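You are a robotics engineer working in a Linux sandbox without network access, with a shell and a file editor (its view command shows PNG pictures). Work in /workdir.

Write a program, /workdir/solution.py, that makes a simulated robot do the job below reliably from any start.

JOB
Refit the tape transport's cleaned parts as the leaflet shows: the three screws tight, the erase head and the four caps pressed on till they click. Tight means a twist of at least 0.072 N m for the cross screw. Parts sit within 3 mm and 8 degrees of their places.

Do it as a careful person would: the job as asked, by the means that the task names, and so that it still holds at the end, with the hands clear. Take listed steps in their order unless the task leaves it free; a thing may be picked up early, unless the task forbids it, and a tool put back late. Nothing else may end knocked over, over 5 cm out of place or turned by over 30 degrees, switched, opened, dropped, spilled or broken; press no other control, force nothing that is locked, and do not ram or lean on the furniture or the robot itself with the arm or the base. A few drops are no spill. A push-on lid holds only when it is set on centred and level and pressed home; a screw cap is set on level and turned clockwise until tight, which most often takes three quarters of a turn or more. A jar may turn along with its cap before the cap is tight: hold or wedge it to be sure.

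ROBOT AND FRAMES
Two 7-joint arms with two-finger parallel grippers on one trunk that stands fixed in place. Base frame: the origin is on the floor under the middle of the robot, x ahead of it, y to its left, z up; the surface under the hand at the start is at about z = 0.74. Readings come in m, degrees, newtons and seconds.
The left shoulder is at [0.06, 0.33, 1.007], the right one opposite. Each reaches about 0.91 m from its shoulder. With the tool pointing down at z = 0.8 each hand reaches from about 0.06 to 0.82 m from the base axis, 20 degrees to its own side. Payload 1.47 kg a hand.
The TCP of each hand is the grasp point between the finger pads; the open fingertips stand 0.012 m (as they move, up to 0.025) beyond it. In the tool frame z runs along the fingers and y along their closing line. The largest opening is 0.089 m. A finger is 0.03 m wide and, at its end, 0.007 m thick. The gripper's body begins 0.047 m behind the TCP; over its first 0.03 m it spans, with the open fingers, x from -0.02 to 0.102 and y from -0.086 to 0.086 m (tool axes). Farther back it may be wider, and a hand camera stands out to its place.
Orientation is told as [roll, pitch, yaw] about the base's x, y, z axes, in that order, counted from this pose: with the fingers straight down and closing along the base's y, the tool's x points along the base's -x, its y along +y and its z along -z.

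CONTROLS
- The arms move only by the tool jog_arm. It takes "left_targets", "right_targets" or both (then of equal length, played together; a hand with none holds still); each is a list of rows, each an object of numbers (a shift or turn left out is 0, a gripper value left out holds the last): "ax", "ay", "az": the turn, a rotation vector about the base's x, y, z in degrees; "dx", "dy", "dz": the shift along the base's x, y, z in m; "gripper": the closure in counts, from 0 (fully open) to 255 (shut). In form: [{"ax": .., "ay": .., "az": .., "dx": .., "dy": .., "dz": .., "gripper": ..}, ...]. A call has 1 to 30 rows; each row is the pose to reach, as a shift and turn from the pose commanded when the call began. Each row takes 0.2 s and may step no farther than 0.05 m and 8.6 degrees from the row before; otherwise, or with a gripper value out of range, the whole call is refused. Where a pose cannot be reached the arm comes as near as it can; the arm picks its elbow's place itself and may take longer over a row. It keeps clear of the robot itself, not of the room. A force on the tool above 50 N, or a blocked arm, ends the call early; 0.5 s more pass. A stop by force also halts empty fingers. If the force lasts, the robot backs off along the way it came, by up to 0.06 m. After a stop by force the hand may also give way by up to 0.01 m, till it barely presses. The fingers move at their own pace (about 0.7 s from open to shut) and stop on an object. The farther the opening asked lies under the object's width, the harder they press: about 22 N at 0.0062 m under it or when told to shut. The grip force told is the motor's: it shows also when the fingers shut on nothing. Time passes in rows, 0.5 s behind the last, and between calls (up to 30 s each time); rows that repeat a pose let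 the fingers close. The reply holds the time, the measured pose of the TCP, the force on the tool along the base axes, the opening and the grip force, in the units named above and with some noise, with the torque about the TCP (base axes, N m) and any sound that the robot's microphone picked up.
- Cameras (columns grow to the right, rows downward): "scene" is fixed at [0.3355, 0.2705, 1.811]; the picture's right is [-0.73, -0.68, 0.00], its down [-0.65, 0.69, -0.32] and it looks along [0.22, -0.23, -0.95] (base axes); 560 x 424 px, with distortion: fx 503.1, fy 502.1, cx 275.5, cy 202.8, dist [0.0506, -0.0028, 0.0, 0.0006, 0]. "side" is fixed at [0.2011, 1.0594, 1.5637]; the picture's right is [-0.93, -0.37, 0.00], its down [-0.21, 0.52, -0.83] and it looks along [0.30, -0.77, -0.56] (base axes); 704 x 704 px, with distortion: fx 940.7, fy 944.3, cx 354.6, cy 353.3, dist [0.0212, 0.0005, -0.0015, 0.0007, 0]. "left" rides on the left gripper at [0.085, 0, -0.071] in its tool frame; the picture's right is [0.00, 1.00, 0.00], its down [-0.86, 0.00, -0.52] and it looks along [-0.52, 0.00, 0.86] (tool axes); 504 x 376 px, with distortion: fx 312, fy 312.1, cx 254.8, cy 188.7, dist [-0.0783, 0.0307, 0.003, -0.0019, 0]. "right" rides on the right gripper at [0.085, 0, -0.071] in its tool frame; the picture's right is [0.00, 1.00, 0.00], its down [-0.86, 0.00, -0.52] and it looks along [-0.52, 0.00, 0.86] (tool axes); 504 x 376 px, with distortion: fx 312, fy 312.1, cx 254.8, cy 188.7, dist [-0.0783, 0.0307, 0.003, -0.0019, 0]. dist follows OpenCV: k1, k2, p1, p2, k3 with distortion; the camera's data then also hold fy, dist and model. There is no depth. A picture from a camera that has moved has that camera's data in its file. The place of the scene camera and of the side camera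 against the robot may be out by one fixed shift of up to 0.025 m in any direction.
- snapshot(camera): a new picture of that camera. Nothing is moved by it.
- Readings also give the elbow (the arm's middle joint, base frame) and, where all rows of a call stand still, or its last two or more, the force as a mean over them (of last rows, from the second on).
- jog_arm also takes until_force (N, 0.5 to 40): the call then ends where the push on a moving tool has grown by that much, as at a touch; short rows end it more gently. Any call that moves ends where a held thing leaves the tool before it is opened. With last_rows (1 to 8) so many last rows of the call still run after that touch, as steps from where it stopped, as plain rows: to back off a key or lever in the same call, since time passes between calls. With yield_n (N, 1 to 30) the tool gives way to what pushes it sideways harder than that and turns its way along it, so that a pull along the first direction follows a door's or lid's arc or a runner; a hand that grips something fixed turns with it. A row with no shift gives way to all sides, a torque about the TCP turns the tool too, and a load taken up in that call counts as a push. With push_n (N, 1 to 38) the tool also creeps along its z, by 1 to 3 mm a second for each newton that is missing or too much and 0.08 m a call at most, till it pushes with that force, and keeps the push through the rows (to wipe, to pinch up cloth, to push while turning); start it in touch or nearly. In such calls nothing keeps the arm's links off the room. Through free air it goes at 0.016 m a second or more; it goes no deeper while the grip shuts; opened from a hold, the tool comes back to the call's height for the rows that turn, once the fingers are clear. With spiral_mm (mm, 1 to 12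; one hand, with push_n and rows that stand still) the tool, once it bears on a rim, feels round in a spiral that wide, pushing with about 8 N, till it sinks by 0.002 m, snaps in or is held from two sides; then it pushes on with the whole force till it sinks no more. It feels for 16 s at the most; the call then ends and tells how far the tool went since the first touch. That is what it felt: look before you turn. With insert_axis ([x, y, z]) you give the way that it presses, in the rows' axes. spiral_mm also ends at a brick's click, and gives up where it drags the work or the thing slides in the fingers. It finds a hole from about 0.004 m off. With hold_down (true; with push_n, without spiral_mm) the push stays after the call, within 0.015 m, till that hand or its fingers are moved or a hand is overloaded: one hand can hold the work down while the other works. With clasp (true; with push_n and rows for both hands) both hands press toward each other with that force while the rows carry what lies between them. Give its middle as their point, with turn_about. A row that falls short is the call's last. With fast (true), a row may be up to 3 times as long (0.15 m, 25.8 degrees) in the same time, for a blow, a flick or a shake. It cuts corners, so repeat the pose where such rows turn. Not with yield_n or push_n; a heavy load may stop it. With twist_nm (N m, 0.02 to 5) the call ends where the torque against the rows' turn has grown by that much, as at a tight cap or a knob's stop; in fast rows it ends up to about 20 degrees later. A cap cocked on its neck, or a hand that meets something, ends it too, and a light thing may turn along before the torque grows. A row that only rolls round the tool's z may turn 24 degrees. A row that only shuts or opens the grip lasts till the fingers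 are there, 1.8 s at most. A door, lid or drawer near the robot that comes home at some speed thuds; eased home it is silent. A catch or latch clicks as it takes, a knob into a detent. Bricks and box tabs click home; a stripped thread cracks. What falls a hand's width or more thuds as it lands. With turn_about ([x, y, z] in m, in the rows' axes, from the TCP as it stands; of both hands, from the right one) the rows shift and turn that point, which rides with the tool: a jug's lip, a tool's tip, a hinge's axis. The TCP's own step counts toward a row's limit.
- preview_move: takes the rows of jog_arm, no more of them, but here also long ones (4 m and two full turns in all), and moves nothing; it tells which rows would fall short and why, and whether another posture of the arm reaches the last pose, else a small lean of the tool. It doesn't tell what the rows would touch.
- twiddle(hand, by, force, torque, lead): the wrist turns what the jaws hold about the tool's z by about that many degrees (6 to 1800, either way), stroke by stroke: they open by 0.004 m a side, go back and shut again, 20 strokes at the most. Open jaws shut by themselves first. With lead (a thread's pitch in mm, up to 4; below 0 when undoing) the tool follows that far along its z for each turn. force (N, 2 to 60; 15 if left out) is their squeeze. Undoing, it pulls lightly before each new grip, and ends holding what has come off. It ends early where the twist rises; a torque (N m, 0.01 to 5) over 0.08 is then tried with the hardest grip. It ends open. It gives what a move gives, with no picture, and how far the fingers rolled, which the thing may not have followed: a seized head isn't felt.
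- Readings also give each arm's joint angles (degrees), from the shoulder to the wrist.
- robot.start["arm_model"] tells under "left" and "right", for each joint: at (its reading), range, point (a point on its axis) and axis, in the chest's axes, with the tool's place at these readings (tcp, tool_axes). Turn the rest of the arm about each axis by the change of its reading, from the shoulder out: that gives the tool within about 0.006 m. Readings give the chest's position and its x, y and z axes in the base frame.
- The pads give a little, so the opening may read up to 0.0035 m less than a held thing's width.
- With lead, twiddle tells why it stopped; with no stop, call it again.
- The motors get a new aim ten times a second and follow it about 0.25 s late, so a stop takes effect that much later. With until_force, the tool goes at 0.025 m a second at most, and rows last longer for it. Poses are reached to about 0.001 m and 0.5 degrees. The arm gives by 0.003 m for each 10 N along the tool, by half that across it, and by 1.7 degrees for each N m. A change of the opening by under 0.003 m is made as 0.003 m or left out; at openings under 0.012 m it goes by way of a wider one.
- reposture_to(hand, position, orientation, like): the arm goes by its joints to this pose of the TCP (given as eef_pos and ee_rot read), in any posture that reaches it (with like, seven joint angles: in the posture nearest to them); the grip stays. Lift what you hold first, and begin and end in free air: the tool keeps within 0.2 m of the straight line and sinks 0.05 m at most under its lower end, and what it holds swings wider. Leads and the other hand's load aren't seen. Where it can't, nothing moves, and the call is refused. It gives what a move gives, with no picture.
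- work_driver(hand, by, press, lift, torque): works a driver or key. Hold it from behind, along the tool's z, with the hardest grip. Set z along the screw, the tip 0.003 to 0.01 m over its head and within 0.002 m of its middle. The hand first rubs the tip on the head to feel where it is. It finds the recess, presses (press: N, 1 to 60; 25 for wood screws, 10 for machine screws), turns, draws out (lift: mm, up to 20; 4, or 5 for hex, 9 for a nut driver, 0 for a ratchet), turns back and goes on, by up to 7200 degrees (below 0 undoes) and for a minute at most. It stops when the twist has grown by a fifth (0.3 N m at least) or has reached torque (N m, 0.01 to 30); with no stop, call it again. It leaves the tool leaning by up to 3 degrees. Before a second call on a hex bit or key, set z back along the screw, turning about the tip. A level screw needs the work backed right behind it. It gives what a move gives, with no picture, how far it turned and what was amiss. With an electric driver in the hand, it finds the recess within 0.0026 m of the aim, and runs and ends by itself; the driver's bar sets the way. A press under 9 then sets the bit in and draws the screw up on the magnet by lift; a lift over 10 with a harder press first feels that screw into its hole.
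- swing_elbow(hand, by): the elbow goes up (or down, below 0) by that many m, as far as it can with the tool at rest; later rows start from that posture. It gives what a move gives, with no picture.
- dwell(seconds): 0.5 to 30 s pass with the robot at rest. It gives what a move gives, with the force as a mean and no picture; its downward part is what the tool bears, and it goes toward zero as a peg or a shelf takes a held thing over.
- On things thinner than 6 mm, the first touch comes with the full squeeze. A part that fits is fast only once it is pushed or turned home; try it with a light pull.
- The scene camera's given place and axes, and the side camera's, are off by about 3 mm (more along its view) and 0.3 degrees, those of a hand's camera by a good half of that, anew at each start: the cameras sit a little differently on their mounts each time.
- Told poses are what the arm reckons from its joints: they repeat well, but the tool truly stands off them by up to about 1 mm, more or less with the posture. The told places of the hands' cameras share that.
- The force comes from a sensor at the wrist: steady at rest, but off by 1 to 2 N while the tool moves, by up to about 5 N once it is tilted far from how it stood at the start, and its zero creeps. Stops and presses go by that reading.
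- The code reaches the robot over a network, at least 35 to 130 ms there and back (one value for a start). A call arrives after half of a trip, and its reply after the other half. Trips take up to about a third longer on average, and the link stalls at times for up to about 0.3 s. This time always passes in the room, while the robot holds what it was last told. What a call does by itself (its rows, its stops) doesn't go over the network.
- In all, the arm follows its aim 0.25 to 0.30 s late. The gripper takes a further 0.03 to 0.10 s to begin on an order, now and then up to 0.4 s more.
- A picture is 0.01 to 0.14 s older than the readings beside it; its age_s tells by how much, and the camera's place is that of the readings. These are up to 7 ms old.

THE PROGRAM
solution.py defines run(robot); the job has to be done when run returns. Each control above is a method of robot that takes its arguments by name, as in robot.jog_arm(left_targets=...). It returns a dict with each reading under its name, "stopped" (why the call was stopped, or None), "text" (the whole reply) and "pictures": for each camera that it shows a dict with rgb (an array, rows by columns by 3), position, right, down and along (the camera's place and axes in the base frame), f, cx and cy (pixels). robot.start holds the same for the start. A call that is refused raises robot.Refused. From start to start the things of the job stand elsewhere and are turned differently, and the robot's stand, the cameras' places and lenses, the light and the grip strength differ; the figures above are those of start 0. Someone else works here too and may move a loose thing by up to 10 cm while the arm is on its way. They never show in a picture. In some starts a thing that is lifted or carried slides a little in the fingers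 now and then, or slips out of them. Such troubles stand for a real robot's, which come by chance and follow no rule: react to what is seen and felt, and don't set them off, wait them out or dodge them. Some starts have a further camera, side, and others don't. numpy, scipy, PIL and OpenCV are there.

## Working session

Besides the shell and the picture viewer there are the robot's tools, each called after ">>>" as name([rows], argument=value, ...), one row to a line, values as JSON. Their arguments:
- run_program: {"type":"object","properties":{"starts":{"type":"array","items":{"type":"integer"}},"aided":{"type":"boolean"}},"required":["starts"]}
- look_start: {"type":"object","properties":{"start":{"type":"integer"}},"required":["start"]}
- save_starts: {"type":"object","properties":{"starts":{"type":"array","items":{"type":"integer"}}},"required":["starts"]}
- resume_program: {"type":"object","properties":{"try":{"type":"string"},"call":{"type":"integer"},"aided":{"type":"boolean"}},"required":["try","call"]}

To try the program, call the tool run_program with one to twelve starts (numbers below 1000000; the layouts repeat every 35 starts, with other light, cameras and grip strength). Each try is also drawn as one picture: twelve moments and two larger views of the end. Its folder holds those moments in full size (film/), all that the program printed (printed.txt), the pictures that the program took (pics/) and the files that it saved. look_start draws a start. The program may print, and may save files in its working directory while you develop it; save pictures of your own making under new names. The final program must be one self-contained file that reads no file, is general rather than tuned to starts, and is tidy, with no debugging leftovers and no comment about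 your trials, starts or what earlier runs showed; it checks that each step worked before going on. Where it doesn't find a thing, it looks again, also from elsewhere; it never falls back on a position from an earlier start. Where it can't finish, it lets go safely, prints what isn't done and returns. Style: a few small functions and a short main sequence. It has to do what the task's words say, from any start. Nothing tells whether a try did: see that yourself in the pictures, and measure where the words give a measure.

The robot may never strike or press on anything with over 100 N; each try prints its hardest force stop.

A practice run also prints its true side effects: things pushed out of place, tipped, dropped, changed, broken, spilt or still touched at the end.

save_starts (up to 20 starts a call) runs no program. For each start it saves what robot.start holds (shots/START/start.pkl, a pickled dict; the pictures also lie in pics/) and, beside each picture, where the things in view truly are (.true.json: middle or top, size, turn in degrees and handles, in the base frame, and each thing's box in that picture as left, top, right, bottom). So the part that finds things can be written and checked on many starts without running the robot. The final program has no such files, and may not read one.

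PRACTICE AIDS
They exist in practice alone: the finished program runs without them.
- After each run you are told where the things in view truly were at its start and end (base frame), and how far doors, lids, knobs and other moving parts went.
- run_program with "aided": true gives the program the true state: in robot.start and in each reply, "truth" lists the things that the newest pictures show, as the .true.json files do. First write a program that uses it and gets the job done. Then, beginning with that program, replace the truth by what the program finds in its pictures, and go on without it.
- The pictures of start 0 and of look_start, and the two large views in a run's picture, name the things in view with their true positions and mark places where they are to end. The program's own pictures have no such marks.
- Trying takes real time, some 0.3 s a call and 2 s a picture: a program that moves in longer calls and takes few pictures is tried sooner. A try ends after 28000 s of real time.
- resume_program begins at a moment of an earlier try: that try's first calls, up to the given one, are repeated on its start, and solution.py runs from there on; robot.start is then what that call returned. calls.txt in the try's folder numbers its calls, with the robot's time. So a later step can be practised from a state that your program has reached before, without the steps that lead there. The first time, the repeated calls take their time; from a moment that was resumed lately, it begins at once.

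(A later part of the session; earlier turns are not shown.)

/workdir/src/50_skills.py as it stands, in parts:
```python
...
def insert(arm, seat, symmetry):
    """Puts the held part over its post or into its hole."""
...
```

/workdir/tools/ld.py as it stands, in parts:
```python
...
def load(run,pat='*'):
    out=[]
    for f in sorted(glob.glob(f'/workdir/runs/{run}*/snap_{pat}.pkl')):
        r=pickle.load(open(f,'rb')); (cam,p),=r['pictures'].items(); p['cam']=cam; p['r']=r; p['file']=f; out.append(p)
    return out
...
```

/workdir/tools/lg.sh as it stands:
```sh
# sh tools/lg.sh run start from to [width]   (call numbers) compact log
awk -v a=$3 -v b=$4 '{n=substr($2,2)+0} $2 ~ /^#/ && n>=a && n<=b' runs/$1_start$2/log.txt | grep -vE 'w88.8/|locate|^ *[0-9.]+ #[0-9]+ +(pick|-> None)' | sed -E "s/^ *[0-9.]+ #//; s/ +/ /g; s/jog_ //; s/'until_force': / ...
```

```bash
cd /workdir; sh tools/lg.sh 028 2 100 330 200 | head -170
```

```text
102 -> <screw [534.7,-209.7,750,0,-82.5,-62.8] [0.32,1.25,1]> 
102 plan . <screw [534.7,-209.7,750,0,-82.5,-62.8] [0.32,1.25,1]> (left drum screw) 0
102 -> (R,[520,-181,771.4,-180,-67.5,-62.8],<screw [-7.4,0,38,180,-15,180] []>,0.0084,0.0174,left drum screw) 
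107 . R 10 {uf5} [520.7,-180.7,775.9] F[-0.5,0,-0.2] w17.2/0.0 
108 . R 6 {uf3} [520.6,-180.8,771.5] F[-0.7,0.3,1.3] w17.2/0.1 
109 . R 2 {} [519.1,-181.5,771.4] F[-3.2,-0.3,3.6] w8.8/27.3 
110 insert R left drum screw [0,0,0,0,0,15]
114 fit screw v[23] moved [0.5,-1.7,2.9,-0.2,-0.1,0] agree 0.41 n120
114 fit CHASSIS v[23] moved [0,0,0,0.1,0,0] agree 0.45 n1254
114 feel_in R [700.5,-104.1,827.5,179.9,14.8,104.9] left drum screw
118 . R 10 {uf2.5} [700.7,-103.6,842.3] F[-0.5,0,0.2] w8.8/27.4 FORCE
118 probe [0.0002 0.0004 0.0149]
120 . R 13 {uf2.5} [700.7,-104.2,832.1] F[0.1,0,0.4] w8.8/28.3 FORCE
120 probe [ 0.0002 -0.0002 0.0047]
121 . R 2 {} [700.6,-104.1,832.2] F[-0.3,-0.1,0.1] w14.1/0.1 
122 misfit . left drum screw 0.8
122 sight_seat . left drum screw
126 . R 2 {} [740.4,-156.2,850.8] F[0.1,0,-0.2] w88.9/0.1 
128 fit CHASSIS v[24,25] moved [0.1,0.2,-0.2,0,0,-0.1] agree 0.57 n1821
128 fit screw v[24,25] moved [0.1,0.2,-0.1,0.8,0.3,0.1] agree 0.52 n136
128 -> [705.5,-121.5,795.3,-0.2,0.9,-90] 
128 height -0.1177473459467171 aside 0.16353515178951372
128 choose_worker .
128 -> (R,[0,0,0]) 
128 tighten_screws . R
128 inspect . screwdriver [533.3,-437.8,761]
132 . R 2 {} [489.1,-457.5,807.1] F[-0.1,-0.3,-0.8] w88.9/0.0 
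134 -> <screwdriver [545.8,-533.9,755.6,0,86.9,92.4] [0.41,2.45,1]> 
137 . R 10 {uf5} [538.7,-365.1,783.2] F[0,0.1,-0.2] w44.4/0.1 
138 . R 6 {uf3} [538.7,-365,778.6] F[-0.1,-0.1,-0.2] w44.4/0.1 
139 . R 2 {} [538.7,-365.1,778.8] F[0,-0.2,-0.1] w33.7/27.7 
140 . R 2 {} [538.7,-365.1,778.8] F[0,-0.1,-0.2] w42.5/0.1 
140 !! Trouble the fingers did not find the screwdriver 
141 survey .
180 stock v 28 chassis [663.2,-159.7,779.6,0,0,-89.9] missing [] cpu 27
180 inspect . screwdriver [541.7,-432.2,761]
186 . R 2 {} [494.8,-419.2,808.1] F[-0.1,0.1,-0.4] w88.4/0.1 
188 -> <screwdriver [545.5,-534.5,755.6,0,86.9,92.1] [0.42,2.32,1]> 
191 . R 10 {uf5} [539.2,-365.6,784] F[-0.2,0.3,-0.4] w43.6/0.0 
192 . R 6 {uf3} [539.3,-365.5,779.3] F[-0.6,0,-0.2] w43.6/0.1 
193 . R 2 {} [539.1,-365.5,779.3] F[-1.4,0.2,-0.4] w33.7/28.0 
194 . R 2 {} [539.1,-365.5,779.3] F[-0.5,0.1,-0.4] w42.5/0.0 
194 !! Trouble the fingers did not find the screwdriver 
195 survey .
233 stock v 42 chassis [663.1,-159.8,779.7,0,0,-90] missing [] cpu 23
233 inspect . screwdriver [541.5,-432.7,761]
239 . R 2 {} [531.3,-393.2,814.1] F[-0.1,0,-0.7] w88.4/0.0 
241 -> <screwdriver [545.1,-534.4,755.5,0,86.9,92.3] [0.37,1.97,1]> 
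244 . R 10 {uf5} [538.8,-365.5,783.6] F[-0.3,0.3,-0.2] w44.4/0.1 
245 . R 6 {uf3} [538.4,-365.3,778.7] F[-0.3,0.2,-0.4] w44.4/0.1 
246 . R 2 {} [538.5,-365.3,778.9] F[-0.2,0.3,0] w33.7/28.1 
247 . R 2 {} [538.4,-365.3,778.9] F[-0.3,0.3,-0.4] w42.5/0.1 
247 !! Trouble the fingers did not find the screwdriver 
248 survey .
286 stock v 56 chassis [663.3,-159.8,779.8,0.1,-0.1,-90] missing [] cpu 26
286 inspect . screwdriver [541.6,-432.8,761]
292 . R 2 {} [545.2,-393.2,814.3] F[0,0.3,0] w88.4/0.0 
294 -> <screwdriver [546.2,-534.3,755.5,0,86.9,92.9] [0.4,1.99,1]> 
297 . R 10 {uf5} [537.6,-365.6,783.8] F[-0.4,0.2,-0.1] w44.4/0.1 
298 . R 6 {uf3} [537.6,-365.6,779] F[-0.3,-0.2,0] w44.4/0.0 
299 . R 2 {} [537.8,-365.6,779.3] F[-0.5,-0.1,0.2] w33.7/28.1 
300 . R 2 {} [537.8,-365.6,779.2] F[-0.2,-0.1,0.1] w42.5/0.0 
300 !! Trouble the fingers did not find the screwdriver 
301 survey .
```

```bash
cd /workdir; cat tools/snaps.py tools/ov.py; python - <<'EOF'
import sys; sys.path.insert(0,'tools')
import pickle,cv2,numpy as np,glob
ims=[]
for s,n in ((19,31),(12,29)):
    d=pickle.load(open(glob.glob(f'runs/028_start{s}/snap_{n:03d}_*.pkl')[0],'rb')); im=list(d['pictures'].values())[0]['rgb']
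    ims.append(np.hstack([im,cv2.resize(im[60:185,170:338],(504,376),interpolation=cv2.INTER_CUBIC)]))
cv2.imwrite('v/a.png',cv2.resize(np.vstack(ims)[...,::-1],None,fx=1.4,fy=1.4,interpolation=cv2.INTER_CUBIC))
EOF
```

```text
import sys,glob,pickle
sys.path.insert(0,'/workdir/tools')
from dev import *
M=env(); globals().update({k:v for k,v in M.items() if k[0]!='_' and k not in('np','cv2','side','run')})
def snap(run,s,n): return pickle.load(open(glob.glob(f'/workdir/runs/{run:03d}_start{s}/snap_{n:03d}_*.pkl')[0],'rb'))
def nsnaps(run,s): return len(glob.glob(f'/workdir/runs/{run:03d}_start{s}/snap_*.pkl'))
def view_of(d,mount=None):
    return View(d['pictures'][d['side']],d['tool']@(d['mount'] if mount is None else mount),[(fingers(d['width']),d['tool']),(palm(FULL),d['tool'])])
def told(d):
    p=d['pictures'][d['side']]; P=shift(p['position']); P[:3,:3]=np.array([p['right'],p['down'],p['along']]).T; return P
def dd(a,b):
    d=difference(a,b); return np.r_[d[:3]*1e3,np.degrees(d[3:])].round(2)
KINDS={k.name:k for k in LOOSE_KINDS}; SEATS={s.name:s for s in [DRUM_SEAT,AUDIO_SEAT,*SCREW_SEATS,*LATER_SEATS]}
def bench_of(d):
    b=d['bench']; B=Bench(b['mat']); B.chassis=b['chassis']; B.loose=[Thing(KINDS[n],p) for n,p in b['loose']]; B.fitted={SEATS[n]:Thing(SEATS[n].kind,p) for n,p in b['fitted']}; return B
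def fits(run,s):
    out=[]; f=open(f'/workdir/runs/{run:03d}_start{s}/fits.pkl','rb')
    while True:
        try: out.append(pickle.load(f))
        except EOFError: return out
"""python tools/ov.py run/start:n,n,n ... crops around the held part (or C=name of fit), with logged fits"""
import sys,os; sys.path.insert(0,'/workdir/tools')
from snaps import *
S=int(os.environ.get('S',330)); H=int(os.environ.get('H',45)); COLS=int(os.environ.get('C',4)); ims=[]
SH={k.name:k.shape for k in LOOSE_KINDS}; SH.update(CHASSIS=CHASSIS,BLADE=BLADE)
for a in sys.argv[1:]:
    rs,ns=a.split(':'); run,s=map(int,rs.split('/')); F=fits(run,s)
    for n in map(int,ns.split(',')):
        d=snap(run,s,n); v=view_of(d); mine=[f for f in F if n in f[1]]; main=[f for f in mine if f[0]!='CHASSIS']
        c=v.project(apply(main[-1][3],SH[main[-1][0]].middle*(main[-1][0]!='BLADE'))[None])[0] if main else np.array([252,188.])
        k=S/(2*H); A=np.array([[k,0,S/2-k*c[0]],[0,k,S/2-k*c[1]]]); im=cv2.warpAffine(d['pictures'][d['side']]['rgb'],A,(S,S),flags=cv2.INTER_CUBIC); im=np.uint8(255*(im/255)**.75)
        if not os.environ.get('N'):
          for name,vs,g,p in mine:
            sh=SH[name]; px=v.project(apply(p,sh.edge_points[v.edges_of(sh,p)]))
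            for u in px@A[:,:2].T+A[:,2]: cv2.circle(im,tuple(np.int32(np.rint(u))),0 if k<3 else 1,(0,255,255) if name=='CHASSIS' else (255,0,0),-1)
          for name,p in d['bench']['fitted']:
            sh=SEATS[name].kind.shape; p=d['bench']['chassis']@p; px=v.project(apply(p,sh.edge_points[v.edges_of(sh,p)]))
            for u in px@A[:,:2].T+A[:,2]: cv2.circle(im,tuple(np.int32(np.rint(u))),0 if k<3 else 1,(0,255,0),-1)
        cv2.putText(im,f'{s}:{n}',(3,14),0,.5,(255,255,0),1); ims.append(im)
while len(ims)%COLS: ims.append(ims[0]*0)
cv2.imwrite('/workdir/v/a.png',np.vstack([np.hstack(ims[i:i+COLS]) for i in range(0,len(ims),COLS)])[...,::-1])
```

View /workdir/v/a.png

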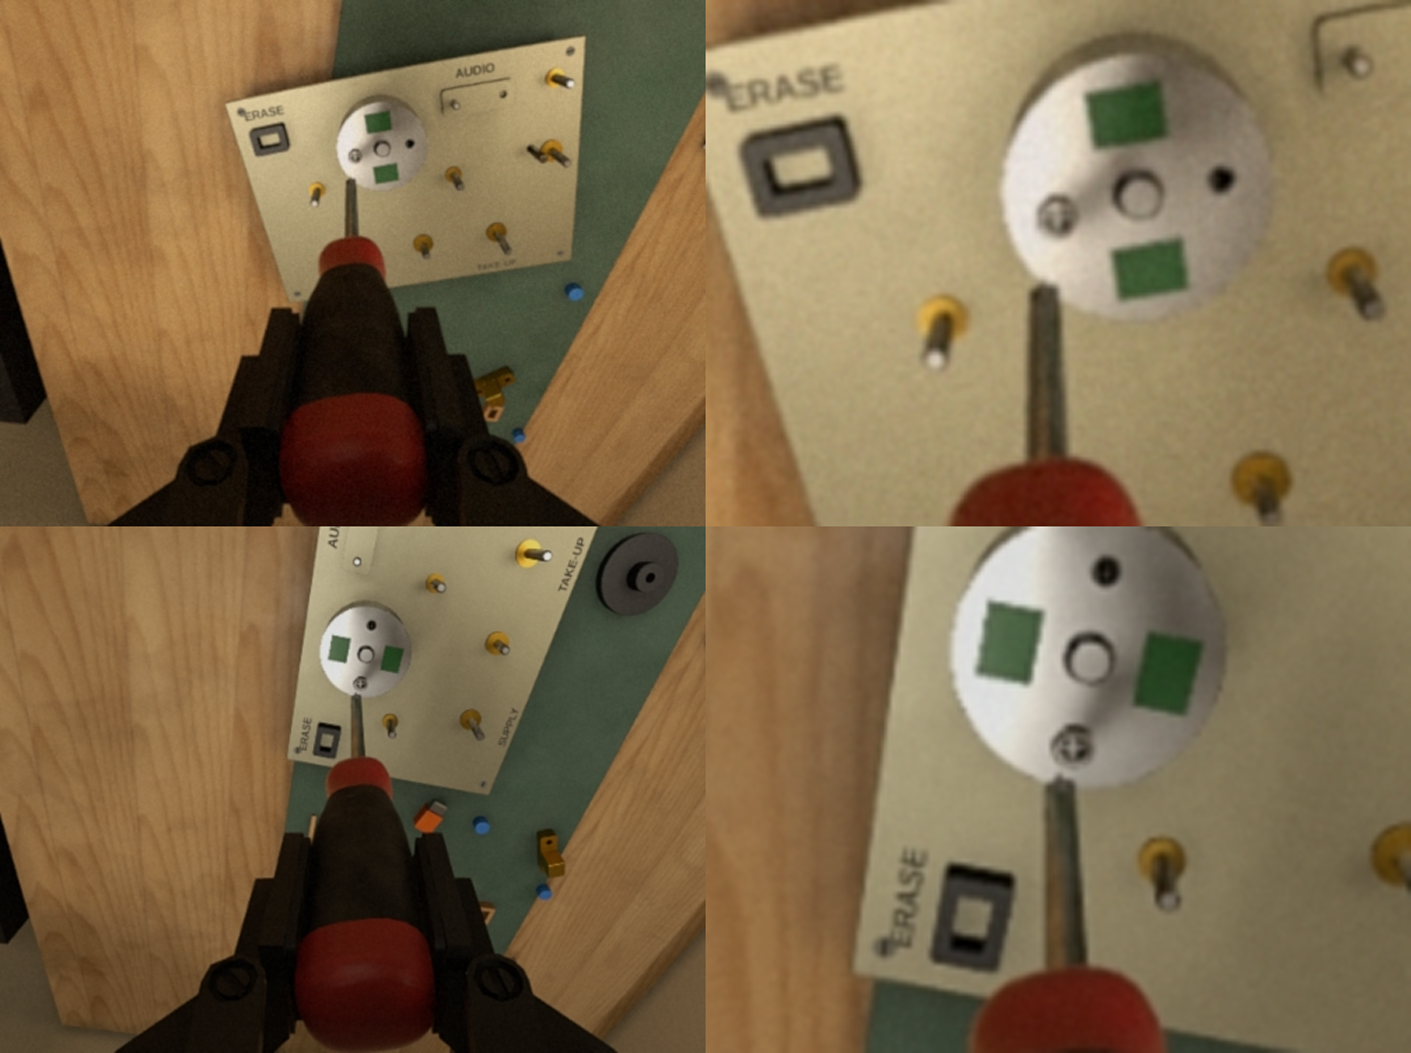

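```bash
cd /workdir; awk '$4=="work_driver"{print FILENAME, p, "->", $1, $NF} {p=$1" "$NF}' runs/028_start{12,19}/moves.txt; awk '$2>=157 && $2<=176 {print $1,$2,$4,$5,$NF}' runs/028_start12/moves.txt | tr '\n' ';'; echo; sh tools/lg.sh 028 31 48 600 200 | grep -v "fit CHASSIS\|L 10 {uf5}\|R 10 {uf5}\| 6 {uf3}\|inspect\|sight_seat\|misfit" | head -170
```

```text
runs/028_start12/moves.txt 394.3 1446 -> 447.1 1701
runs/028_start19/moves.txt 461.9 1964 -> 495.6 2149
265.9 158 jog_arm 4 695;267.9 159 jog_arm 13 704;271.3 160 jog_arm 12 727;272.1 161 jog_arm 1 732;275.1 162 jog_arm 12 742;276.3 163 jog_arm 3 747;277.8 164 jog_arm 13 754;281.2 165 jog_arm 12 778;282.1 166 jog_arm 1 782;285.1 167 jog_arm 12 792;286.3 168 jog_arm 3 795;287.5 169 jog_arm 3 798;288.7 170 jog_arm 3 803;289.9 171 jog_arm 3 808;291.1 172 jog_arm 3 815;292.6 173 jog_arm 13 823;295.9 174 jog_arm 12 847;296.7 175 jog_arm 1 851;299.7 176 jog_arm 12 860;
50 . R 2 {} [588.8,-15.2,801.5] F[0.1,0.2,0] w88.7/0.0 
52 -> <erase head [604.6,-46.4,754.5,90,0,-14.9] [0.36,1.83,1]> 
52 plan . <erase head [604.6,-46.4,754.5,90,0,-14.9] [0.36,1.83,1]> ([490,-183.5,746.8,90,0,0],[475.7,-191.7,746.8,90,0,60],[475.7,-208.2,746.8,90,0,120],[490,-216.5,746.8,90,0,180],[504.3,-208.2,746.
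52 -> (R,[596.9,-75.3,774.5,-180,0,75.1],<erase head [30,0,20,90,0,-90] []>,0.0176,0.0266,[504.3,8.3,746.8,90,0,-60]) cpu 10
57 . R 2 {} [597.2,-75.3,773.9] F[-0.2,0.4,0.4] w18.0/27.9 
58 lay_down R [504.3,8.3,746.8,-90,0,120]
61 . R 10 {uf4} [478.4,-6.5,765.9] F[-0.1,0.2,0.5] w18.0/28.1 FORCE
62 . R 2 {} [478.4,-6.6,765.8] F[0,0.3,0.6] w22.8/0.0 
67 . R 2 {} [597.1,-170.9,812.2] F[-0.5,0.3,0.5] w88.7/0.1 
69 -> <guide roller [578.2,-135.2,747.9,0,0,-136.6] [0.56,2.66,1]> 
69 plan . <guide roller [578.2,-135.2,747.9,0,0,-136.6] [0.56,2.66,1]> ([490,-200,740.1,0,0,0],[479,-200,748,0,90,0],[484.5,-209.5,748,-60,90,0],[495.5,-209.5,748,-120,90,0],[501,-200,748,-180,90,0],[
69 -> (R,[579.9,-133.6,775.7,180,7.5,43.4],<guide roller [-1.6,0,6.1,0,7.5,0] []>,0.016,0.025,[490,-60,740.1,0,0,0]) cpu 7
70 . R 2 {} [579.2,-134.3,811.1] F[-0.1,0.4,-0.3] w25.2/0.0 
74 . R 2 {} [579.9,-133.2,775.2] F[-1.5,1,2.4] w16.0/27.5 
75 lay_down R [490,-60,762.1,180,0,30]
78 . R 10 {uf4} [491.9,-58.4,767.1] F[0.2,0.1,0.3] w16.0/27.9 FORCE
79 . R 2 {} [491.9,-58.4,767.1] F[0.1,0.3,0.3] w20.7/0.2 
89 . R 12 {uf5} [761.3,-36,806.2] F[0.2,0.1,0.3] w70.4/0.2 
90 . R 2 {} [761.5,-36.3,806.2] F[0.4,-0.8,0.1] w58.1/27.8 
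91 . R 24 {uf38} [686.5,-71.3,807.4] F[14.4,6.3,0.2] w58.1/28.1 
93 . R 2 {} [686.2,-71.3,807.3] F[-0.2,0,0] w69.7/0.1 
94 survey .
132 stock v 20 chassis [651.7,-86.4,779.6,0,-0.1,-90.7] missing [] cpu 23
132 clear_way . [-13.1,-8.8,0]
143 . R 12 {uf5} [692.8,-66.8,804.3] F[0.1,0.3,0.3] w70.0/0.0 
144 . R 2 {} [693.3,-66.3,804.4] F[-1.6,-0.4,1.9] w58.1/28.2 
145 . R 7 {uf38} [679.4,-74.2,804.6] F[13.9,8.8,0.2] w58.1/28.1 
147 . R 2 {} [679.2,-74.3,804.6] F[-0.1,0.4,0.2] w69.7/0.1 
148 survey .
186 stock v 34 chassis [637.8,-94.1,779.6,0.1,0,-91.1] missing [] cpu 27
186 refit . pinch roller
190 . L 2 {} [577.7,74.6,811.2] F[-0.2,0.1,-0.2] w88.7/0.0 
192 -> <pinch roller [600.3,108.6,748,0,0,-152.2] [0.67,2.26,1]> 
192 plan . <pinch roller [600.3,108.6,748,0,0,-152.2] [0.67,2.26,1]> (pinch roller) 0
192 -> (R,[600.3,108.6,775,-180,0,57.8],<pinch roller [0,0,27,180,0,180] []>,0.0209,0.0299,pinch roller) 
199 . R 2 {} [600.2,109.4,774.6] F[0.1,-0.2,0] w20.7/28.2 
200 insert R pinch roller [0,0,0,0,0,-30]
203 fit pinch roller v[48] moved [-0.4,-0.3,0.3,-0.8,0.1,0] agree 0.55 n173
203 feel_in R [648.3,-192.8,806.4,-179.7,-0.8,58.9] pinch roller
209 . R 22 {uf6} [648.5,-192.5,834.8] F[-0.4,-0.2,0.2] w20.4/28.5 FORCE
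209 probe [0.0002 0.0001 0.0284]
216 . R 22 {uf6} [648,-193.4,807.7] F[0.2,0.2,0.3] w20.4/27.4 FORCE
216 probe [-0.0002 -0.0007 0.0013]
217 . R 2 {} [647.9,-193.4,807.7] F[0,0,-0.2] w25.5/0.0 
222 . R 2 {} [604.1,-213,836.9] F[0,0.2,-0.2] w88.4/0.0 
224 fit pinch roller v[49,50] moved [0.2,-0.4,1.2,-0.1,-0.1,0.6] agree 0.70 n388
224 -> [647.8,-193.7,781.3,0.1,0,-90.6] 
224 height 1.2463370431461396 aside 0.39652864491483303
224 refit . idler wheel
231 . L 2 {} [619.8,341.5,802] F[-0.2,-0.1,0.1] w88.7/0.0 
233 -> <idler wheel [631.1,379.9,743.4,0,-16.6,-88.9] [0.68,1.8,0]> 
233 plan . <idler wheel [631.1,379.9,743.4,0,-16.6,-88.9] [0.68,1.8,0]> (idler wheel) 0
233 -> (L,[630.9,390.3,768.9,180,24.1,91.1],<idler wheel [0.9,0,27.5,180,-7.5,180] []>,0.032,0.041,[490,60,740,0,0,0]) 
238 . L 2 {} [630.8,390.1,769.1] F[1.6,1.1,2.5] w31.3/28.0 
239 lay_down L [490,60,740,0,0,150]
242 . L 10 {uf4} [491.6,58.1,767] F[-0.1,0.1,0] w31.3/28.0 FORCE
243 . L 2 {} [491.6,58.1,767] F[0,-0.1,-0.1] w36.4/0.1 
250 -> <idler wheel [489.9,59.4,739.9,0,0,-128.4] [0.72,2.44,1]> 
250 plan . <idler wheel [489.9,59.4,739.9,0,0,-128.4] [0.72,2.44,1]> (idler wheel) 0
250 -> (R,[492.1,61,767.3,180,7.5,36.6],<idler wheel [0.9,0,27.5,180,-7.5,180] []>,0.032,0.041,idler wheel) 
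257 . R 2 {} [492.5,61.1,767] F[0.2,0.9,2] w31.6/28.0 
258 insert R idler wheel [0,0,0,0,0,-60]
261 fit idler wheel v[55] moved [0.4,0.2,-0.5,0,0,0] agree 0.50 n200
261 feel_in R [592.6,-92.2,807.2,180,7.4,28.8] idler wheel
265 . R 18 {uf6} [593,-91.5,808.7] F[0.2,0.1,0.5] w31.6/27.4 FORCE
265 probe [0.0005 0.0007 0.0015]
266 . R 2 {} [592.4,-92,808.7] F[0.4,0,0.3] w36.7/0.0 
271 . R 2 {} [546.3,-114.4,832.7] F[0.4,-0.1,0.3] w88.4/0.1 
273 fit idler wheel v[56,57] moved [0.2,0.1,1.6,0,0,-1.1] agree 0.62 n412
273 -> [590.9,-93.2,781.7,0,0.1,-92.4] 
273 height 1.5755556892302902 aside 0.19307466633867232
273 refit . idler cap
279 -> <retaining cap [634.9,-384.4,747.9,0,0,0.7] [0.52,3,1]> 
279 plan . <retaining cap [634.9,-384.4,747.9,0,0,0.7] [0.52,3,1]> (idler cap) 0
279 -> (R,[637.2,-384.4,775.2,180,7.5,0.7],<retaining cap [1.2,0,27.4,180,-7.5,180] []>,0.0137,0.0227,idler cap) 
284 . R 2 {} [637.4,-383.5,775.2] F[1.8,0.8,2.5] w13.9/28.0 
285 insert R idler cap [0,0,0,0,0,-75]
288 fit retaining cap v[60] moved [-0.4,-0.3,0.6,0,0.1,0] agree 0.48 n69
288 feel_in R [593.1,-92.3,819.7,-180,7.4,13.8] idler cap
290 . R 13 {uf9} [593.4,-92.5,820.4] F[-0.3,-0.6,-0.8] w13.9/28.0 heard: snap | FORCE
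290 probe [ 0.0002 -0.0003 0.0007]
290 push_home R
291 . R 2 {} [593.3,-92.5,821.6] F[0.1,0,0.2] w18.4/0.1 
292 refit . pinch cap
298 -> <retaining cap [681.3,-508.2,740,0,0,-110.3] [0.52,2.38,1]> 
298 plan . <retaining cap [681.3,-508.2,740,0,0,-110.3] [0.52,2.38,1]> (pinch cap) 0
298 -> (R,[682.5,-515.1,766.9,180,0,-80.3],<retaining cap [-7,0,27,180,0,180] []>,0.0137,0.0227,pinch cap) 
303 . R 2 {} [682.2,-514.6,766.5] F[0.2,0.1,0.1] w13.9/27.6 
304 insert R pinch cap [0,0,0,0,0,-15]
307 fit retaining cap v[63] moved [-0.2,0.2,-0.1,0.5,-0.1,0] agree 0.42 n73
307 feel_in R [649.9,-187.1,827.3,179.9,0.4,73.9] pinch cap
309 . R 13 {uf9} [649.5,-186.8,828.9] F[-0.8,0,-0.8] w13.9/28.3 heard: snap | FORCE
309 probe [-0.0003 0.0004 0.0015]
309 push_home R
310 . R 2 {} [649.4,-186.9,829.9] F[0.2,-0.1,0.3] w18.7/0.1 
311 refit . erase head
317 -> <erase head [504.1,8.4,746.7,90,0,-60.6] [0.4,2.79,1]> 
317 plan . <erase head [504.1,8.4,746.7,90,0,-60.6] [0.4,2.79,1]> (erase head) 0
317 -> (L,[473.4,-8.9,772.1,180,-60,29.4],<erase head [-4.4,0,43.3,150,0,-90] []>,0.0176,0.0266,erase head) 
324 . L 2 {} [472.8,-10.1,771] F[0,0.4,0.2] w18.0/27.6 
325 insert L erase head [0,0,0,0,0,0]
329 fit erase head v[66] moved [0.6,0,0.6,0,-1.3,0] agree 0.57 n159
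329 feel_in L [671.5,0.2,816.7,180,28.7,178.9] erase head
333 . L 14 {uf9} [671.6,-0.3,824.3] F[0.5,0.9,0.5] w18.0/28.0 FORCE
333 probe [ 0.0004 -0.0007 0.0078]
337 . L 14 {uf9} [671.6,0.3,821.4] F[0.6,0.5,1.7] w18.0/27.9 FORCE
337 probe [ 0.0003 -0.0001 0.0048]
337 push_home L
338 . L 17 {uf16} [671.1,0.8,815.7] F[4.9,-2,0.2] w18.0/28.0 heard: snap | FORCE
340 . L 2 {} [670.4,0.8,815.4] F[0.1,0.3,-0.4] w22.8/0.1 
341 refit . supply washer
345 . L 2 {} [627.1,222.3,802.1] F[-0.1,-0.2,0] w88.7/0.0 
347 -> <thrust washer [661.3,189.1,754.9,0,0,-96] [0.54,2.96,1]> 
347 plan . <thrust washer [661.3,189.1,754.9,0,0,-96] [0.54,2.96,1]> (supply washer) 0
347 -> (L,[661.3,189.1,778.3,180,0,-6],<thrust washer [0,0,23.4,180,0,180] []>,0.022,0.031,supply washer) 
352 . L 2 {} [661.1,188.9,778.1] F[0,0.2,-0.2] w21.8/27.7 
353 insert L supply washer [0,0,0,0,0,-120]
356 fit thrust washer v[69] moved [-0.3,0.2,0.4,-1.4,-2.4,-0.1] agree 0.58 n114
356 feel_in L [592.2,-35.8,803.1,-180,2.7,-31] supply washer
360 . L 22 {uf4} [591.9,-36.1,806.3] F[0.2,-0.1,0.3] w21.8/28.2 FORCE
360 probe [-0.0001 -0.0002 0.0032]
361 . L 2 {} [591.8,-36.1,806.2] F[0,0,-0.4] w26.9/0.0 
368 fit thrust washer v[70,71] moved [-0.1,-0.2,1.1,0,0,0.2] agree 0.60 n240
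368 -> [591.3,-35.2,781.3,0.1,0,-90.8] 
368 height 1.0775393417253865 aside 0.21572484932527183
368 refit . supply reel
372 . L 2 {} [682,273.4,805.6] F[0.3,0.2,0.2] w88.4/0.1 
374 -> <supply reel [639.2,254.3,747.9,0,0,57.1] [0.51,2.92,1]> 
374 plan . <supply reel [639.2,254.3,747.9,0,0,57.1] [0.51,2.92,1]> (supply reel) 0
374 -> (L,[639.2,254.3,782.9,-180,0,-2.9],<supply reel [0,0,35,180,0,180] []>,0.0191,0.0281,supply reel) 
379 . L 2 {} [639,253.9,782.7] F[0,-0.5,0.8] w18.7/27.6 
380 insert L supply reel [0,0,0,0,0,-120]
383 fit supply reel v[74] moved [-0.2,0.2,0.3,-0.4,-0.3,0] agree 0.51 n192
383 feel_in L [591.2,-35.5,816.4,-179.8,0.4,-31.1] supply reel
385 . L 23 {uf6} [591.4,-36,818.6] F[-0.1,0.3,0.4] w18.7/28.2 FORCE
385 probe [ 0.0002 -0. 0.0022]
386 . L 2 {} [591.5,-36,818.7] F[0,0.2,0.3] w23.5/0.0 
391 . L 2 {} [578.2,11.4,839.5] F[-0.1,0.8,-0.4] w88.4/0.0 
393 fit supply reel v[75,76] moved [0,0.4,2,0,0,-0.4] agree 0.57 n482
393 -> [591.1,-35.1,784.3,0.1,-0.1,-91.4] 
393 height 2.0474755283503843 aside 0.45057034317015954
393 -> <supply reel [591.1,-35.1,784.3,0,-0.1,-32.8] []> 
393 plan . <supply reel [591.1,-35.1,784.3,0,-0.1,-32.8] []> (supply reel) 0.5
393 -> (R,[591.1,-35,819.3,179.9,0,27.2],<supply reel [0,0,35,180,0,180] []>,0.0191,0.0281,supply reel) 
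401 . R 2 {} [591,-34.8,819.2] F[0.4,-0.3,0.4] w18.7/28.0 
402 insert R supply reel [0,0,0,0,0,-60]
405 fit supply reel v[77] moved [0.4,0.1,-0.3,0.2,-0.4,0] agree 0.48 n194
405 feel_in R [591.5,-35.2,817.6,179.9,0.4,28.8] supply reel
408 . R 23 {uf6} [591.3,-34.9,819.2] F[0.2,-0.1,1] w18.7/28.0 FORCE
408 probe [-0.0001 0.0002 0.0016]
409 . R 2 {} [591.3,-34.9,819.1] F[0.3,0.2,0.4] w24.1/0.0 
414 . R 2 {} [551.4,-63.7,839.3] F[0,0.3,0.4] w88.7/0.0 
416 fit supply reel v[78,79] moved [-0.2,0.3,1.6,-0.1,0,0.3] agree 0.57 n482
416 -> [591.7,-34.8,783.9,0.2,-0.1,-90.9] 
416 height 1.5523030845244756 aside 0.3901468753485494
416 refit . supply cap
417 !! TimeUp Traceback (most recent call last):
417 end; real 1983 cpu 127
```

```bash
cd /workdir; for s in 0 12 2 19 3 7 6 15 26 31 5 1; do echo "== $s"; awk '/refit \./{name=$0; sub(/.*refit \. /,"",name); t0=$1; printf "\n  %s@%d %s:", $2, $1, name} /!!/{s=$0; sub(/.*!!/,"!!",s); printf " [%s %s]", $2, substr(s,1,70)} / height /{printf " h%.1f/a%.1f", $4, $6} / probe /{printf " p"} / spiral \[/{printf " S"} /heard/{s=$0; sub(/.*heard: /,"",s); printf " <%s>", substr(s,1,5)} / lay_down /{printf " relay"} / survey /{printf " survey"} / press /{printf " PRESS"}' runs/028_start$s/log.txt; echo; done | grep -v '^$' | cut -c1-260
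```

```text
== 0
 survey
  #46@52 head drum: p h-0.2/a0.4
  #73@120 left drum screw: [#81 !! OutOfReach no hand can get at the screw ] [#88 !! OutOfReach no hand can get at the screw ] survey [#127 !! Trouble no hand can get at the screw ] relay
  #149@246 erase head: relay p <snap >
  #192@334 left guide: p h1.4/a0.3
  #223@382 middle guide: p h1.4/a0.4
  #255@435 right guide: p h1.4/a0.3
  #285@482 supply washer: p h1.4/a0.4
  #314@529 take-up washer: [#329 !! Trouble the left arm has no free way ] relay [#347 !! Trouble the fingers did not find the thrust washer ] survey [#386 !! Trouble the fingers did not find the thrust washer ]
  #386@630 supply reel: p h1.6/a0.4
  #416@700 take-up reel: p [#439 !! TimeUp  Traceback (most recent call last):]
== 12
 survey
  #46@53 head drum: p h-0.1/a0.8
  #75@122 left drum screw: relay p h0.0/a0.1 relay
  #252@489 erase head: relay [#282 !! TimeUp  Traceback (most recent call last):]
== 2
 survey
  #46@53 head drum: p h-0.3/a0.5
  #77@130 left drum screw: relay p p h-0.1/a0.2 [#140 !! Trouble the fingers did not find the screwdriver ] survey [#194 !! Trouble the fingers did not find the screwdriver ] survey [#247 !! Trouble the fingers did not find the screwdriver ] survey [#300 !! Tr
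  #339@572 erase head: [#347 !! OutOfReach no hand can get at the erase head ] [#354 !! OutOfReach no hand can get at the erase head ] survey [#393 !! Trouble no hand can get at the erase head ]
  #393@682 left guide: p h1.1/a0.3
  #421@756 middle guide: p p h1.7/a0.5
  #448@801 right guide: [#454 !! TimeUp  Traceback (most recent call last):]
== 19
 survey
  #46@58 head drum: p S h0.1/a0.4
  #76@137 left drum screw: relay relay p S h0.0/a0.3 [#249 !! TimeUp  Traceback (most recent call last):]
== 3
 survey survey
  #98@144 erase head: relay p p p p <snap >
  #155@283 left guide: p h1.2/a0.4
  #184@330 middle guide: p h1.8/a0.5 p h1.7/a0.3
  #234@408 right guide: p h2.2/a0.4 p h1.8/a0.5
  #278@479 supply washer: p h1.5/a0.3
  #303@518 take-up washer: p h1.2/a0.3
  #328@558 supply reel: p h1.6/a0.1
  #355@602 take-up reel: survey p [#425 !! TimeUp  Traceback (most recent call last):]
== 7
 survey
  #46@63 erase head: relay [#77 !! Trouble the left arm stopped: stopped in row 4 (left hand): the hel] survey p <snap >
  #138@289 left guide: p h2.1/a0.6 p h2.3/a0.3 [#186 !! Trouble the left guide sits askew ]
  #186@380 middle guide: p h1.2/a0.5
  #211@419 right guide: p p p h2.0/a0.5 p h1.0/a0.4
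  #262@506 supply washer: p h1.0/a0.4
  #287@549 take-up washer: p h1.6/a0.2
  #313@591 supply reel: p h1.9/a0.1 p h1.6/a0.4
  #365@678 take-up reel: p h1.6/a0.5
  #396@731 pinch roller: [#396 !! TimeUp  Traceback (most recent call last):]
== 6
 survey
  #46@60 erase head: relay p S <snap >
  #85@180 left guide: p S h1.6/a0.3
  #112@227 middle guide: p S h1.8/a0.4
  #144@281 right guide: p S h2.0/a0.5 p h1.6/a0.1
  #197@371 supply washer: p S h1.2/a0.3
  #230@435 take-up washer: p S h1.9/a0.5 p S h1.1/a0.5
  #289@556 supply reel: p S [#309 !! TimeUp  Traceback (most recent call last):]
== 15
 survey
  #46@59 erase head: [#53 !! Trouble the right arm stopped: stopped in row 24 (right hand): the ] [#54 !! Trouble the right arm stopped: stopped in row 3 (right hand): the a]
  #54@104 left guide: p h2.1/a0.1 p S h1.6/a0.5
  #110@197 middle guide: p S h1.5/a0.3
  #137@242 right guide: relay p h1.6/a0.3
  #186@335 supply washer: p S h1.2/a0.4
  #219@400 take-up washer: p S h1.1/a0.6
  #249@457 supply reel: p S h1.8/a0.3
  #279@506 take-up reel: p S h1.5/a0.2
  #308@553 pinch roller: p S h1.4/a0.4
  #337@601 idler wheel: p S [#357 !! TimeUp  Traceback (most recent call last):]
== 26
 survey
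  #46@58 pinch roller: p h1.5/a0.3
  #73@135 idler wheel: p h1.4/a0.3
  #104@185 idler cap: relay [#119 !! Trouble the right arm stopped: stopped in row 20 (right hand): the ] survey [#166 !! OutOfReach no hand can get at the retaining cap ] survey [#205 !! Trouble no hand can get at the retaining cap ]
  #205@362 pinch cap: relay p p p p p p p p p p p p p p [#277 !! Trouble the pinch cap does not go in ] relay relay relay <snap > p
  #339@673 erase head: relay [#374 !! TimeUp  Traceback (most recent call last):]
== 31
 survey relay relay survey survey
  #186@317 pinch roller: p p h1.2/a0.4
  #224@406 idler wheel: relay p h1.6/a0.2
  #273@493 idler cap: <snap > p
  #292@528 pinch cap: <snap > p
  #311@563 erase head: p p <snap >
  #341@620 supply washer: p h1.1/a0.2
  #368@666 supply reel: p h2.0/a0.5 p h1.6/a0.4
  #416@746 supply cap: [#417 !! TimeUp  Traceback (most recent call last):]
== 5
 survey
  #46@53 head drum: p h-0.0/a0.1
  #77@119 audio head: p h0.3/a0.5
  #104@164 audio head's screw: p h-0.4/a0.1
  #131@209 left drum screw: relay relay relay <thud > [#202 !! Trouble the right arm stopped: stopped in row 10 (right hand): the ] survey relay [#271 !! Trouble the fingers met something beside the screw ] [#272 !! Trouble the right arm stopped: stopped in ro
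  #272@455 right drum screw: [#273 !! Trouble the right arm stopped: stopped in row 2 (right hand): the a] PRESS PRESS survey PRESS [#278 !! Trouble the right arm stopped: stopped in row 2 (right hand): the a]
  #278@462 erase head: PRESS PRESS PRESS PRESS PRESS PRESS PRESS PRESS PRESS PRESS PRESS PRESS PRESS PRESS PRESS PRESS PRESS PRESS PRESS PRESS PRESS p PRESS PRESS PRESS PRESS PRESS PRESS p PRESS PRESS p PRESS PRESS PRESS PRESS PRESS PRESS PRESS PRESS p PRESS P
== 1
 survey
  #46@58 head drum: p S h-0.4/a0.4
  #81@147 audio head: relay p S h-0.0/a0.8 p S h0.2/a0.5
  #156@275 audio head's screw: relay [#188 !! Trouble the fingers did not find the screw ] p S h-0.2/a0.5
  #222@411 left drum screw: relay p h-0.1/a0.1
  #271@491 right drum screw: survey p h0.2/a0.2
  #345@625 erase head: relay relay [#378 !! TimeUp  Traceback (most recent call last):]
```

```bash
cd /workdir; sh tools/lg.sh 028 5 131 280 260 | grep -v "fit CHASSIS\|inspect\|sight_seat\|misfit" | head -90
```

```text
131 fit screw v[27,28] moved [-0.1,0,-0.4,0,0,0.2] agree 0.48 n136
131 -> [566.9,-84.3,785,0.1,-0.3,-179.4] 
131 height -0.4226580270606517 aside 0.1093163754694004
131 refit . left drum screw
143 -> <screw [743.9,-332.9,750,0,-82.5,-129] [0.34,1.97,1]> 
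143 plan . <screw [743.9,-332.9,750,0,-82.5,-129] [0.34,1.97,1]> (left drum screw) 0
143 -> (R,[747.4,-328.6,773.2,180,0,51],<screw [-5.5,0,23.2,180,82.5,180] []>,0.0084,0.0174,[605.2,-191.7,750,0,82.5,-60]) 
146 . R 10 {uf5} [747.1,-328.7,777.4] F[-0.2,-0.1,-0.3] w17.7/0.1 
147 . R 6 {uf3} [747.3,-328.7,773.3] F[-0.1,-0.1,0.1] w17.7/0.1 FORCE
148 . R 2 {} [747.3,-328.7,773.3] F[-0.1,-0.1,-0.2] w8.7/27.7 
149 lay_down R [605.2,-191.7,750,0,-82.5,120]
152 . R 10 {uf4} [608,-196.7,773.4] F[0,0.1,0.2] w8.7/28.5 FORCE
153 . R 2 {} [607.9,-196.7,773.4] F[-0.1,0,-0.1] w13.9/0.1 
160 -> <screw [605.9,-191.3,750,0,-82.5,123] [0.32,1.22,1]> 
160 plan . <screw [605.9,-191.3,750,0,-82.5,123] [0.32,1.22,1]> (left drum screw) 0
160 -> (R,[615.4,-206,775.1,180,0,-57],<screw [-17.5,0,25.1,180,82.5,180] []>,0.0084,0.0174,[605.2,-191.7,750,0,82.5,-60]) 
163 . R 10 {uf5} [615.4,-206.1,778.6] F[-0.3,0.1,-0.1] w17.7/0.0 
164 . R 6 {uf3} [615.2,-206.1,774.1] F[-0.2,0.1,-0.2] w17.7/0.1 
165 . R 2 {} [615.1,-206.1,774.1] F[-0.2,0.1,-0.3] w8.7/27.6 
166 lay_down R [605.2,-191.7,750,0,-82.5,120]
169 . R 10 {uf4} [614.2,-206.9,773.7] F[-0.1,0.1,0] w8.7/27.9 FORCE
170 . R 2 {} [614.2,-206.9,773.7] F[-0.2,0.3,-0.2] w13.9/0.1 
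177 -> <screw [604.1,-190.6,750,0,-82.5,123.1] [0.34,1.48,1]> 
177 plan . <screw [604.1,-190.6,750,0,-82.5,123.1] [0.34,1.48,1]> (left drum screw) 0
177 -> (R,[613.7,-205.3,775.1,180,0,-56.9],<screw [-17.5,0,25.1,180,82.5,180] []>,0.0084,0.0174,[605.2,-191.7,750,0,82.5,-60]) 
180 . R 10 {uf5} [613.8,-205.6,778.4] F[-0.1,0.2,-0.4] w17.7/0.1 
181 . R 6 {uf3} [613.9,-205.6,774] F[-0.4,-0.1,-0.3] w17.7/0.1 
182 . R 2 {} [613.9,-205.6,774] F[-0.2,0.1,-0.2] w8.7/27.9 
183 lay_down R [605.2,-191.7,750,0,-82.5,120]
186 . R 10 {uf4} [614.2,-207.3,774] F[0.2,0.1,0.1] w8.7/28.0 FORCE
187 . R 2 {} [614.1,-207.3,774] F[-0.1,0.2,-0.5] w13.9/0.2 
194 -> <screw [606.3,-191,749.9,0,-82.5,118.6] [0.31,1.31,1]> 
194 plan . <screw [606.3,-191,749.9,0,-82.5,118.6] [0.31,1.31,1]> (left drum screw) 0
194 -> (R,[621.7,-219.4,771.3,-180,-67.5,118.6],<screw [-7.4,0,38,180,-15,180] []>,0.0084,0.0174,left drum screw) 
198 . R 10 {uf5} [621.6,-219.2,775.5] F[-0.6,0.2,0.1] w17.7/0.0 
199 . R 6 {uf3} [621.6,-219.1,771.4] F[-0.4,0,0.4] w17.7/0.0 
200 . R 2 {} [621.6,-219.1,771.5] F[-0.5,0.1,0.3] w8.7/27.9 
201 insert R left drum screw [0,0,0,0,0,-45]
202 . R 30 {} [632.9,-194.7,874.2] F[-0.4,0.2,-0.1] w0.0/22.7 heard: thud | the held thing left the tool; the commanded pose is now the measured one
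202 !! Trouble the right arm stopped: the held thing left the tool; the commanded pose is now the measured one 
202 recover .
202 survey .
241 stock v 39 chassis [631.4,-25.4,779.4,0.1,0,179.8] missing ['screw'] cpu 25
247 -> <screw [588,-214.4,750,0,-82.5,27] [0.39,1.97,1]> 
247 plan . <screw [588,-214.4,750,0,-82.5,27] [0.39,1.97,1]> (left drum screw) 0.5
247 -> (R,[583.1,-216.9,773.2,180,0,27],<screw [5.5,0,23.2,180,-82.5,180] []>,0.0084,0.0174,[605.2,-201.7,750,0,82.5,-60]) 
252 . R 10 {uf5} [583.2,-216.4,777.5] F[-0.5,-0.1,-0.5] w17.7/0.1 
253 . R 6 {uf3} [583.2,-217.2,773.4] F[-0.2,-0.3,-0.1] w18.0/0.2 FORCE
254 . R 2 {} [583.1,-217.1,773.3] F[-0.6,0,-0.5] w8.7/28.2 
255 lay_down R [605.2,-201.7,750,0,82.5,-60]
258 . R 10 {uf4} [608.1,-206.6,773] F[-0.2,-0.1,0] w8.7/27.8 FORCE
259 . R 2 {} [608.2,-206.6,773.2] F[-0.2,0.1,0.1] w13.6/0.0 
266 -> <screw [606.8,-200.7,749.9,0,-82.5,115.4] [0.32,0.78,1]> 
266 plan . <screw [606.8,-200.7,749.9,0,-82.5,115.4] [0.32,0.78,1]> (left drum screw) 0.5
266 -> (R,[620.7,-229.9,771.3,180,-67.5,115.4],<screw [-7.4,0,38,180,-15,180] []>,0.0084,0.0174,left drum screw) 
267 . R 13 {} [620.4,-227.4,808.9] F[-0.7,0.2,-0.3] w17.1/0.0 the right forearm leant on something,up to 12 N
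268 . R 3 {} [620.4,-227.6,808.7] F[-0.6,0.1,-0.4] w17.1/0.0 the right forearm leant on something,up to 16 N
269 . R 3 {} [620.4,-227.5,808.7] F[-0.7,0,-0.4] w17.1/0.1 the right forearm leant on something,up to 15 N
270 . R 3 {} [620.8,-228.7,808] F[-0.5,0.1,-0.2] w17.1/0.1 the right forearm leant on something,up to 18 N
271 . R 10 {uf5} [621.8,-232.8,776.9] F[-0.8,0.3,1.1] w17.1/0.0 the right forearm leant on something,up to 24 N | FORCE
271 !! Trouble the fingers met something beside the screw 
271 recover .
272 . R 10 {} [619.4,-227.5,806.1] F[-0.5,0.2,-0.4] w17.1/0.1 the right forearm leant on something,up to 28 N | stops so far: 1 | the arm was blocked; the commanded pose is now the measured one
272 !! Trouble the right arm stopped: the arm was blocked; the commanded pose is now the measured one 
272 STEP FAILED Trouble('the right arm stopped: the arm was blocked; the commanded pose is now the measured one')
272 refit . right drum screw
273 . R 8 {} [617.8,-227.3,803.3] F[-0.4,0.2,-0.2] w88.7/0.0 the right forearm leant on something,up to 14 N | stops so far: 2 | the arm was blocked; the commanded pose is now the measured one
273 !! Trouble the right arm stopped: the arm was blocked; the commanded pose is now the measured one 
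273 recover .
274 . R 8 {} [616.2,-222.7,869.1] F[-0.5,0,-0.3] w88.7/0.1 the right forearm leant on something,up to 28 N | stops so far: 2
275 . R 3 {} [616.3,-222.7,869.2] F[-0.5,0.1,-0.5] w88.7/0.1 the right forearm leant on something,up to 19 N | stops so far: 2
276 . R 3 {} [616.1,-222.5,869] F[-0.5,0.2,-0.4] w88.7/0.1 the right forearm leant on something,up to 32 N | hardest press of base,trunk or arm so far: 32 N | stops so far: 2
277 . R 3 {} [618.1,-225.5,871.9] F[-0.8,0.2,-0.4] w88.7/0.0 the right forearm leant on something,up to 37 N | hardest press of base,trunk or arm so far: 37 N | stops so far: 2
277 survey .
278 . R 23 {} [614.7,-223.5,869.4] F[-0.8,0.2,-0.3] w88.7/0.1 the right forearm leant on something,up to 51 N | hardest press of base,trunk or arm so far: 43 N | stops so far: 3 | the arm was blocked (forearm on something outside); the commanded pose is now th
278 !! Trouble the right arm stopped: the arm was blocked (forearm on something outside); the commanded pose is now the measured one 
278 STEP FAILED Trouble('the right arm stopped: the arm was blocked (forearm on something outside); the commanded pose is now the measured one')
278 refit . erase head
279 . R 19 {} [740.8,-113.3,849.4] F[-0.8,0,-1] w88.7/0.1 the right forearm leant on something,up to 7 N | hardest press of base,trunk or arm so far: 43 N | stops so far: 3
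280 . R 4 {} [741,-113.7,817.4] F[-0.5,0.1,-0.6] w88.7/0.1 hardest press of base,trunk or arm so far: 43 N | stops so far: 3
```

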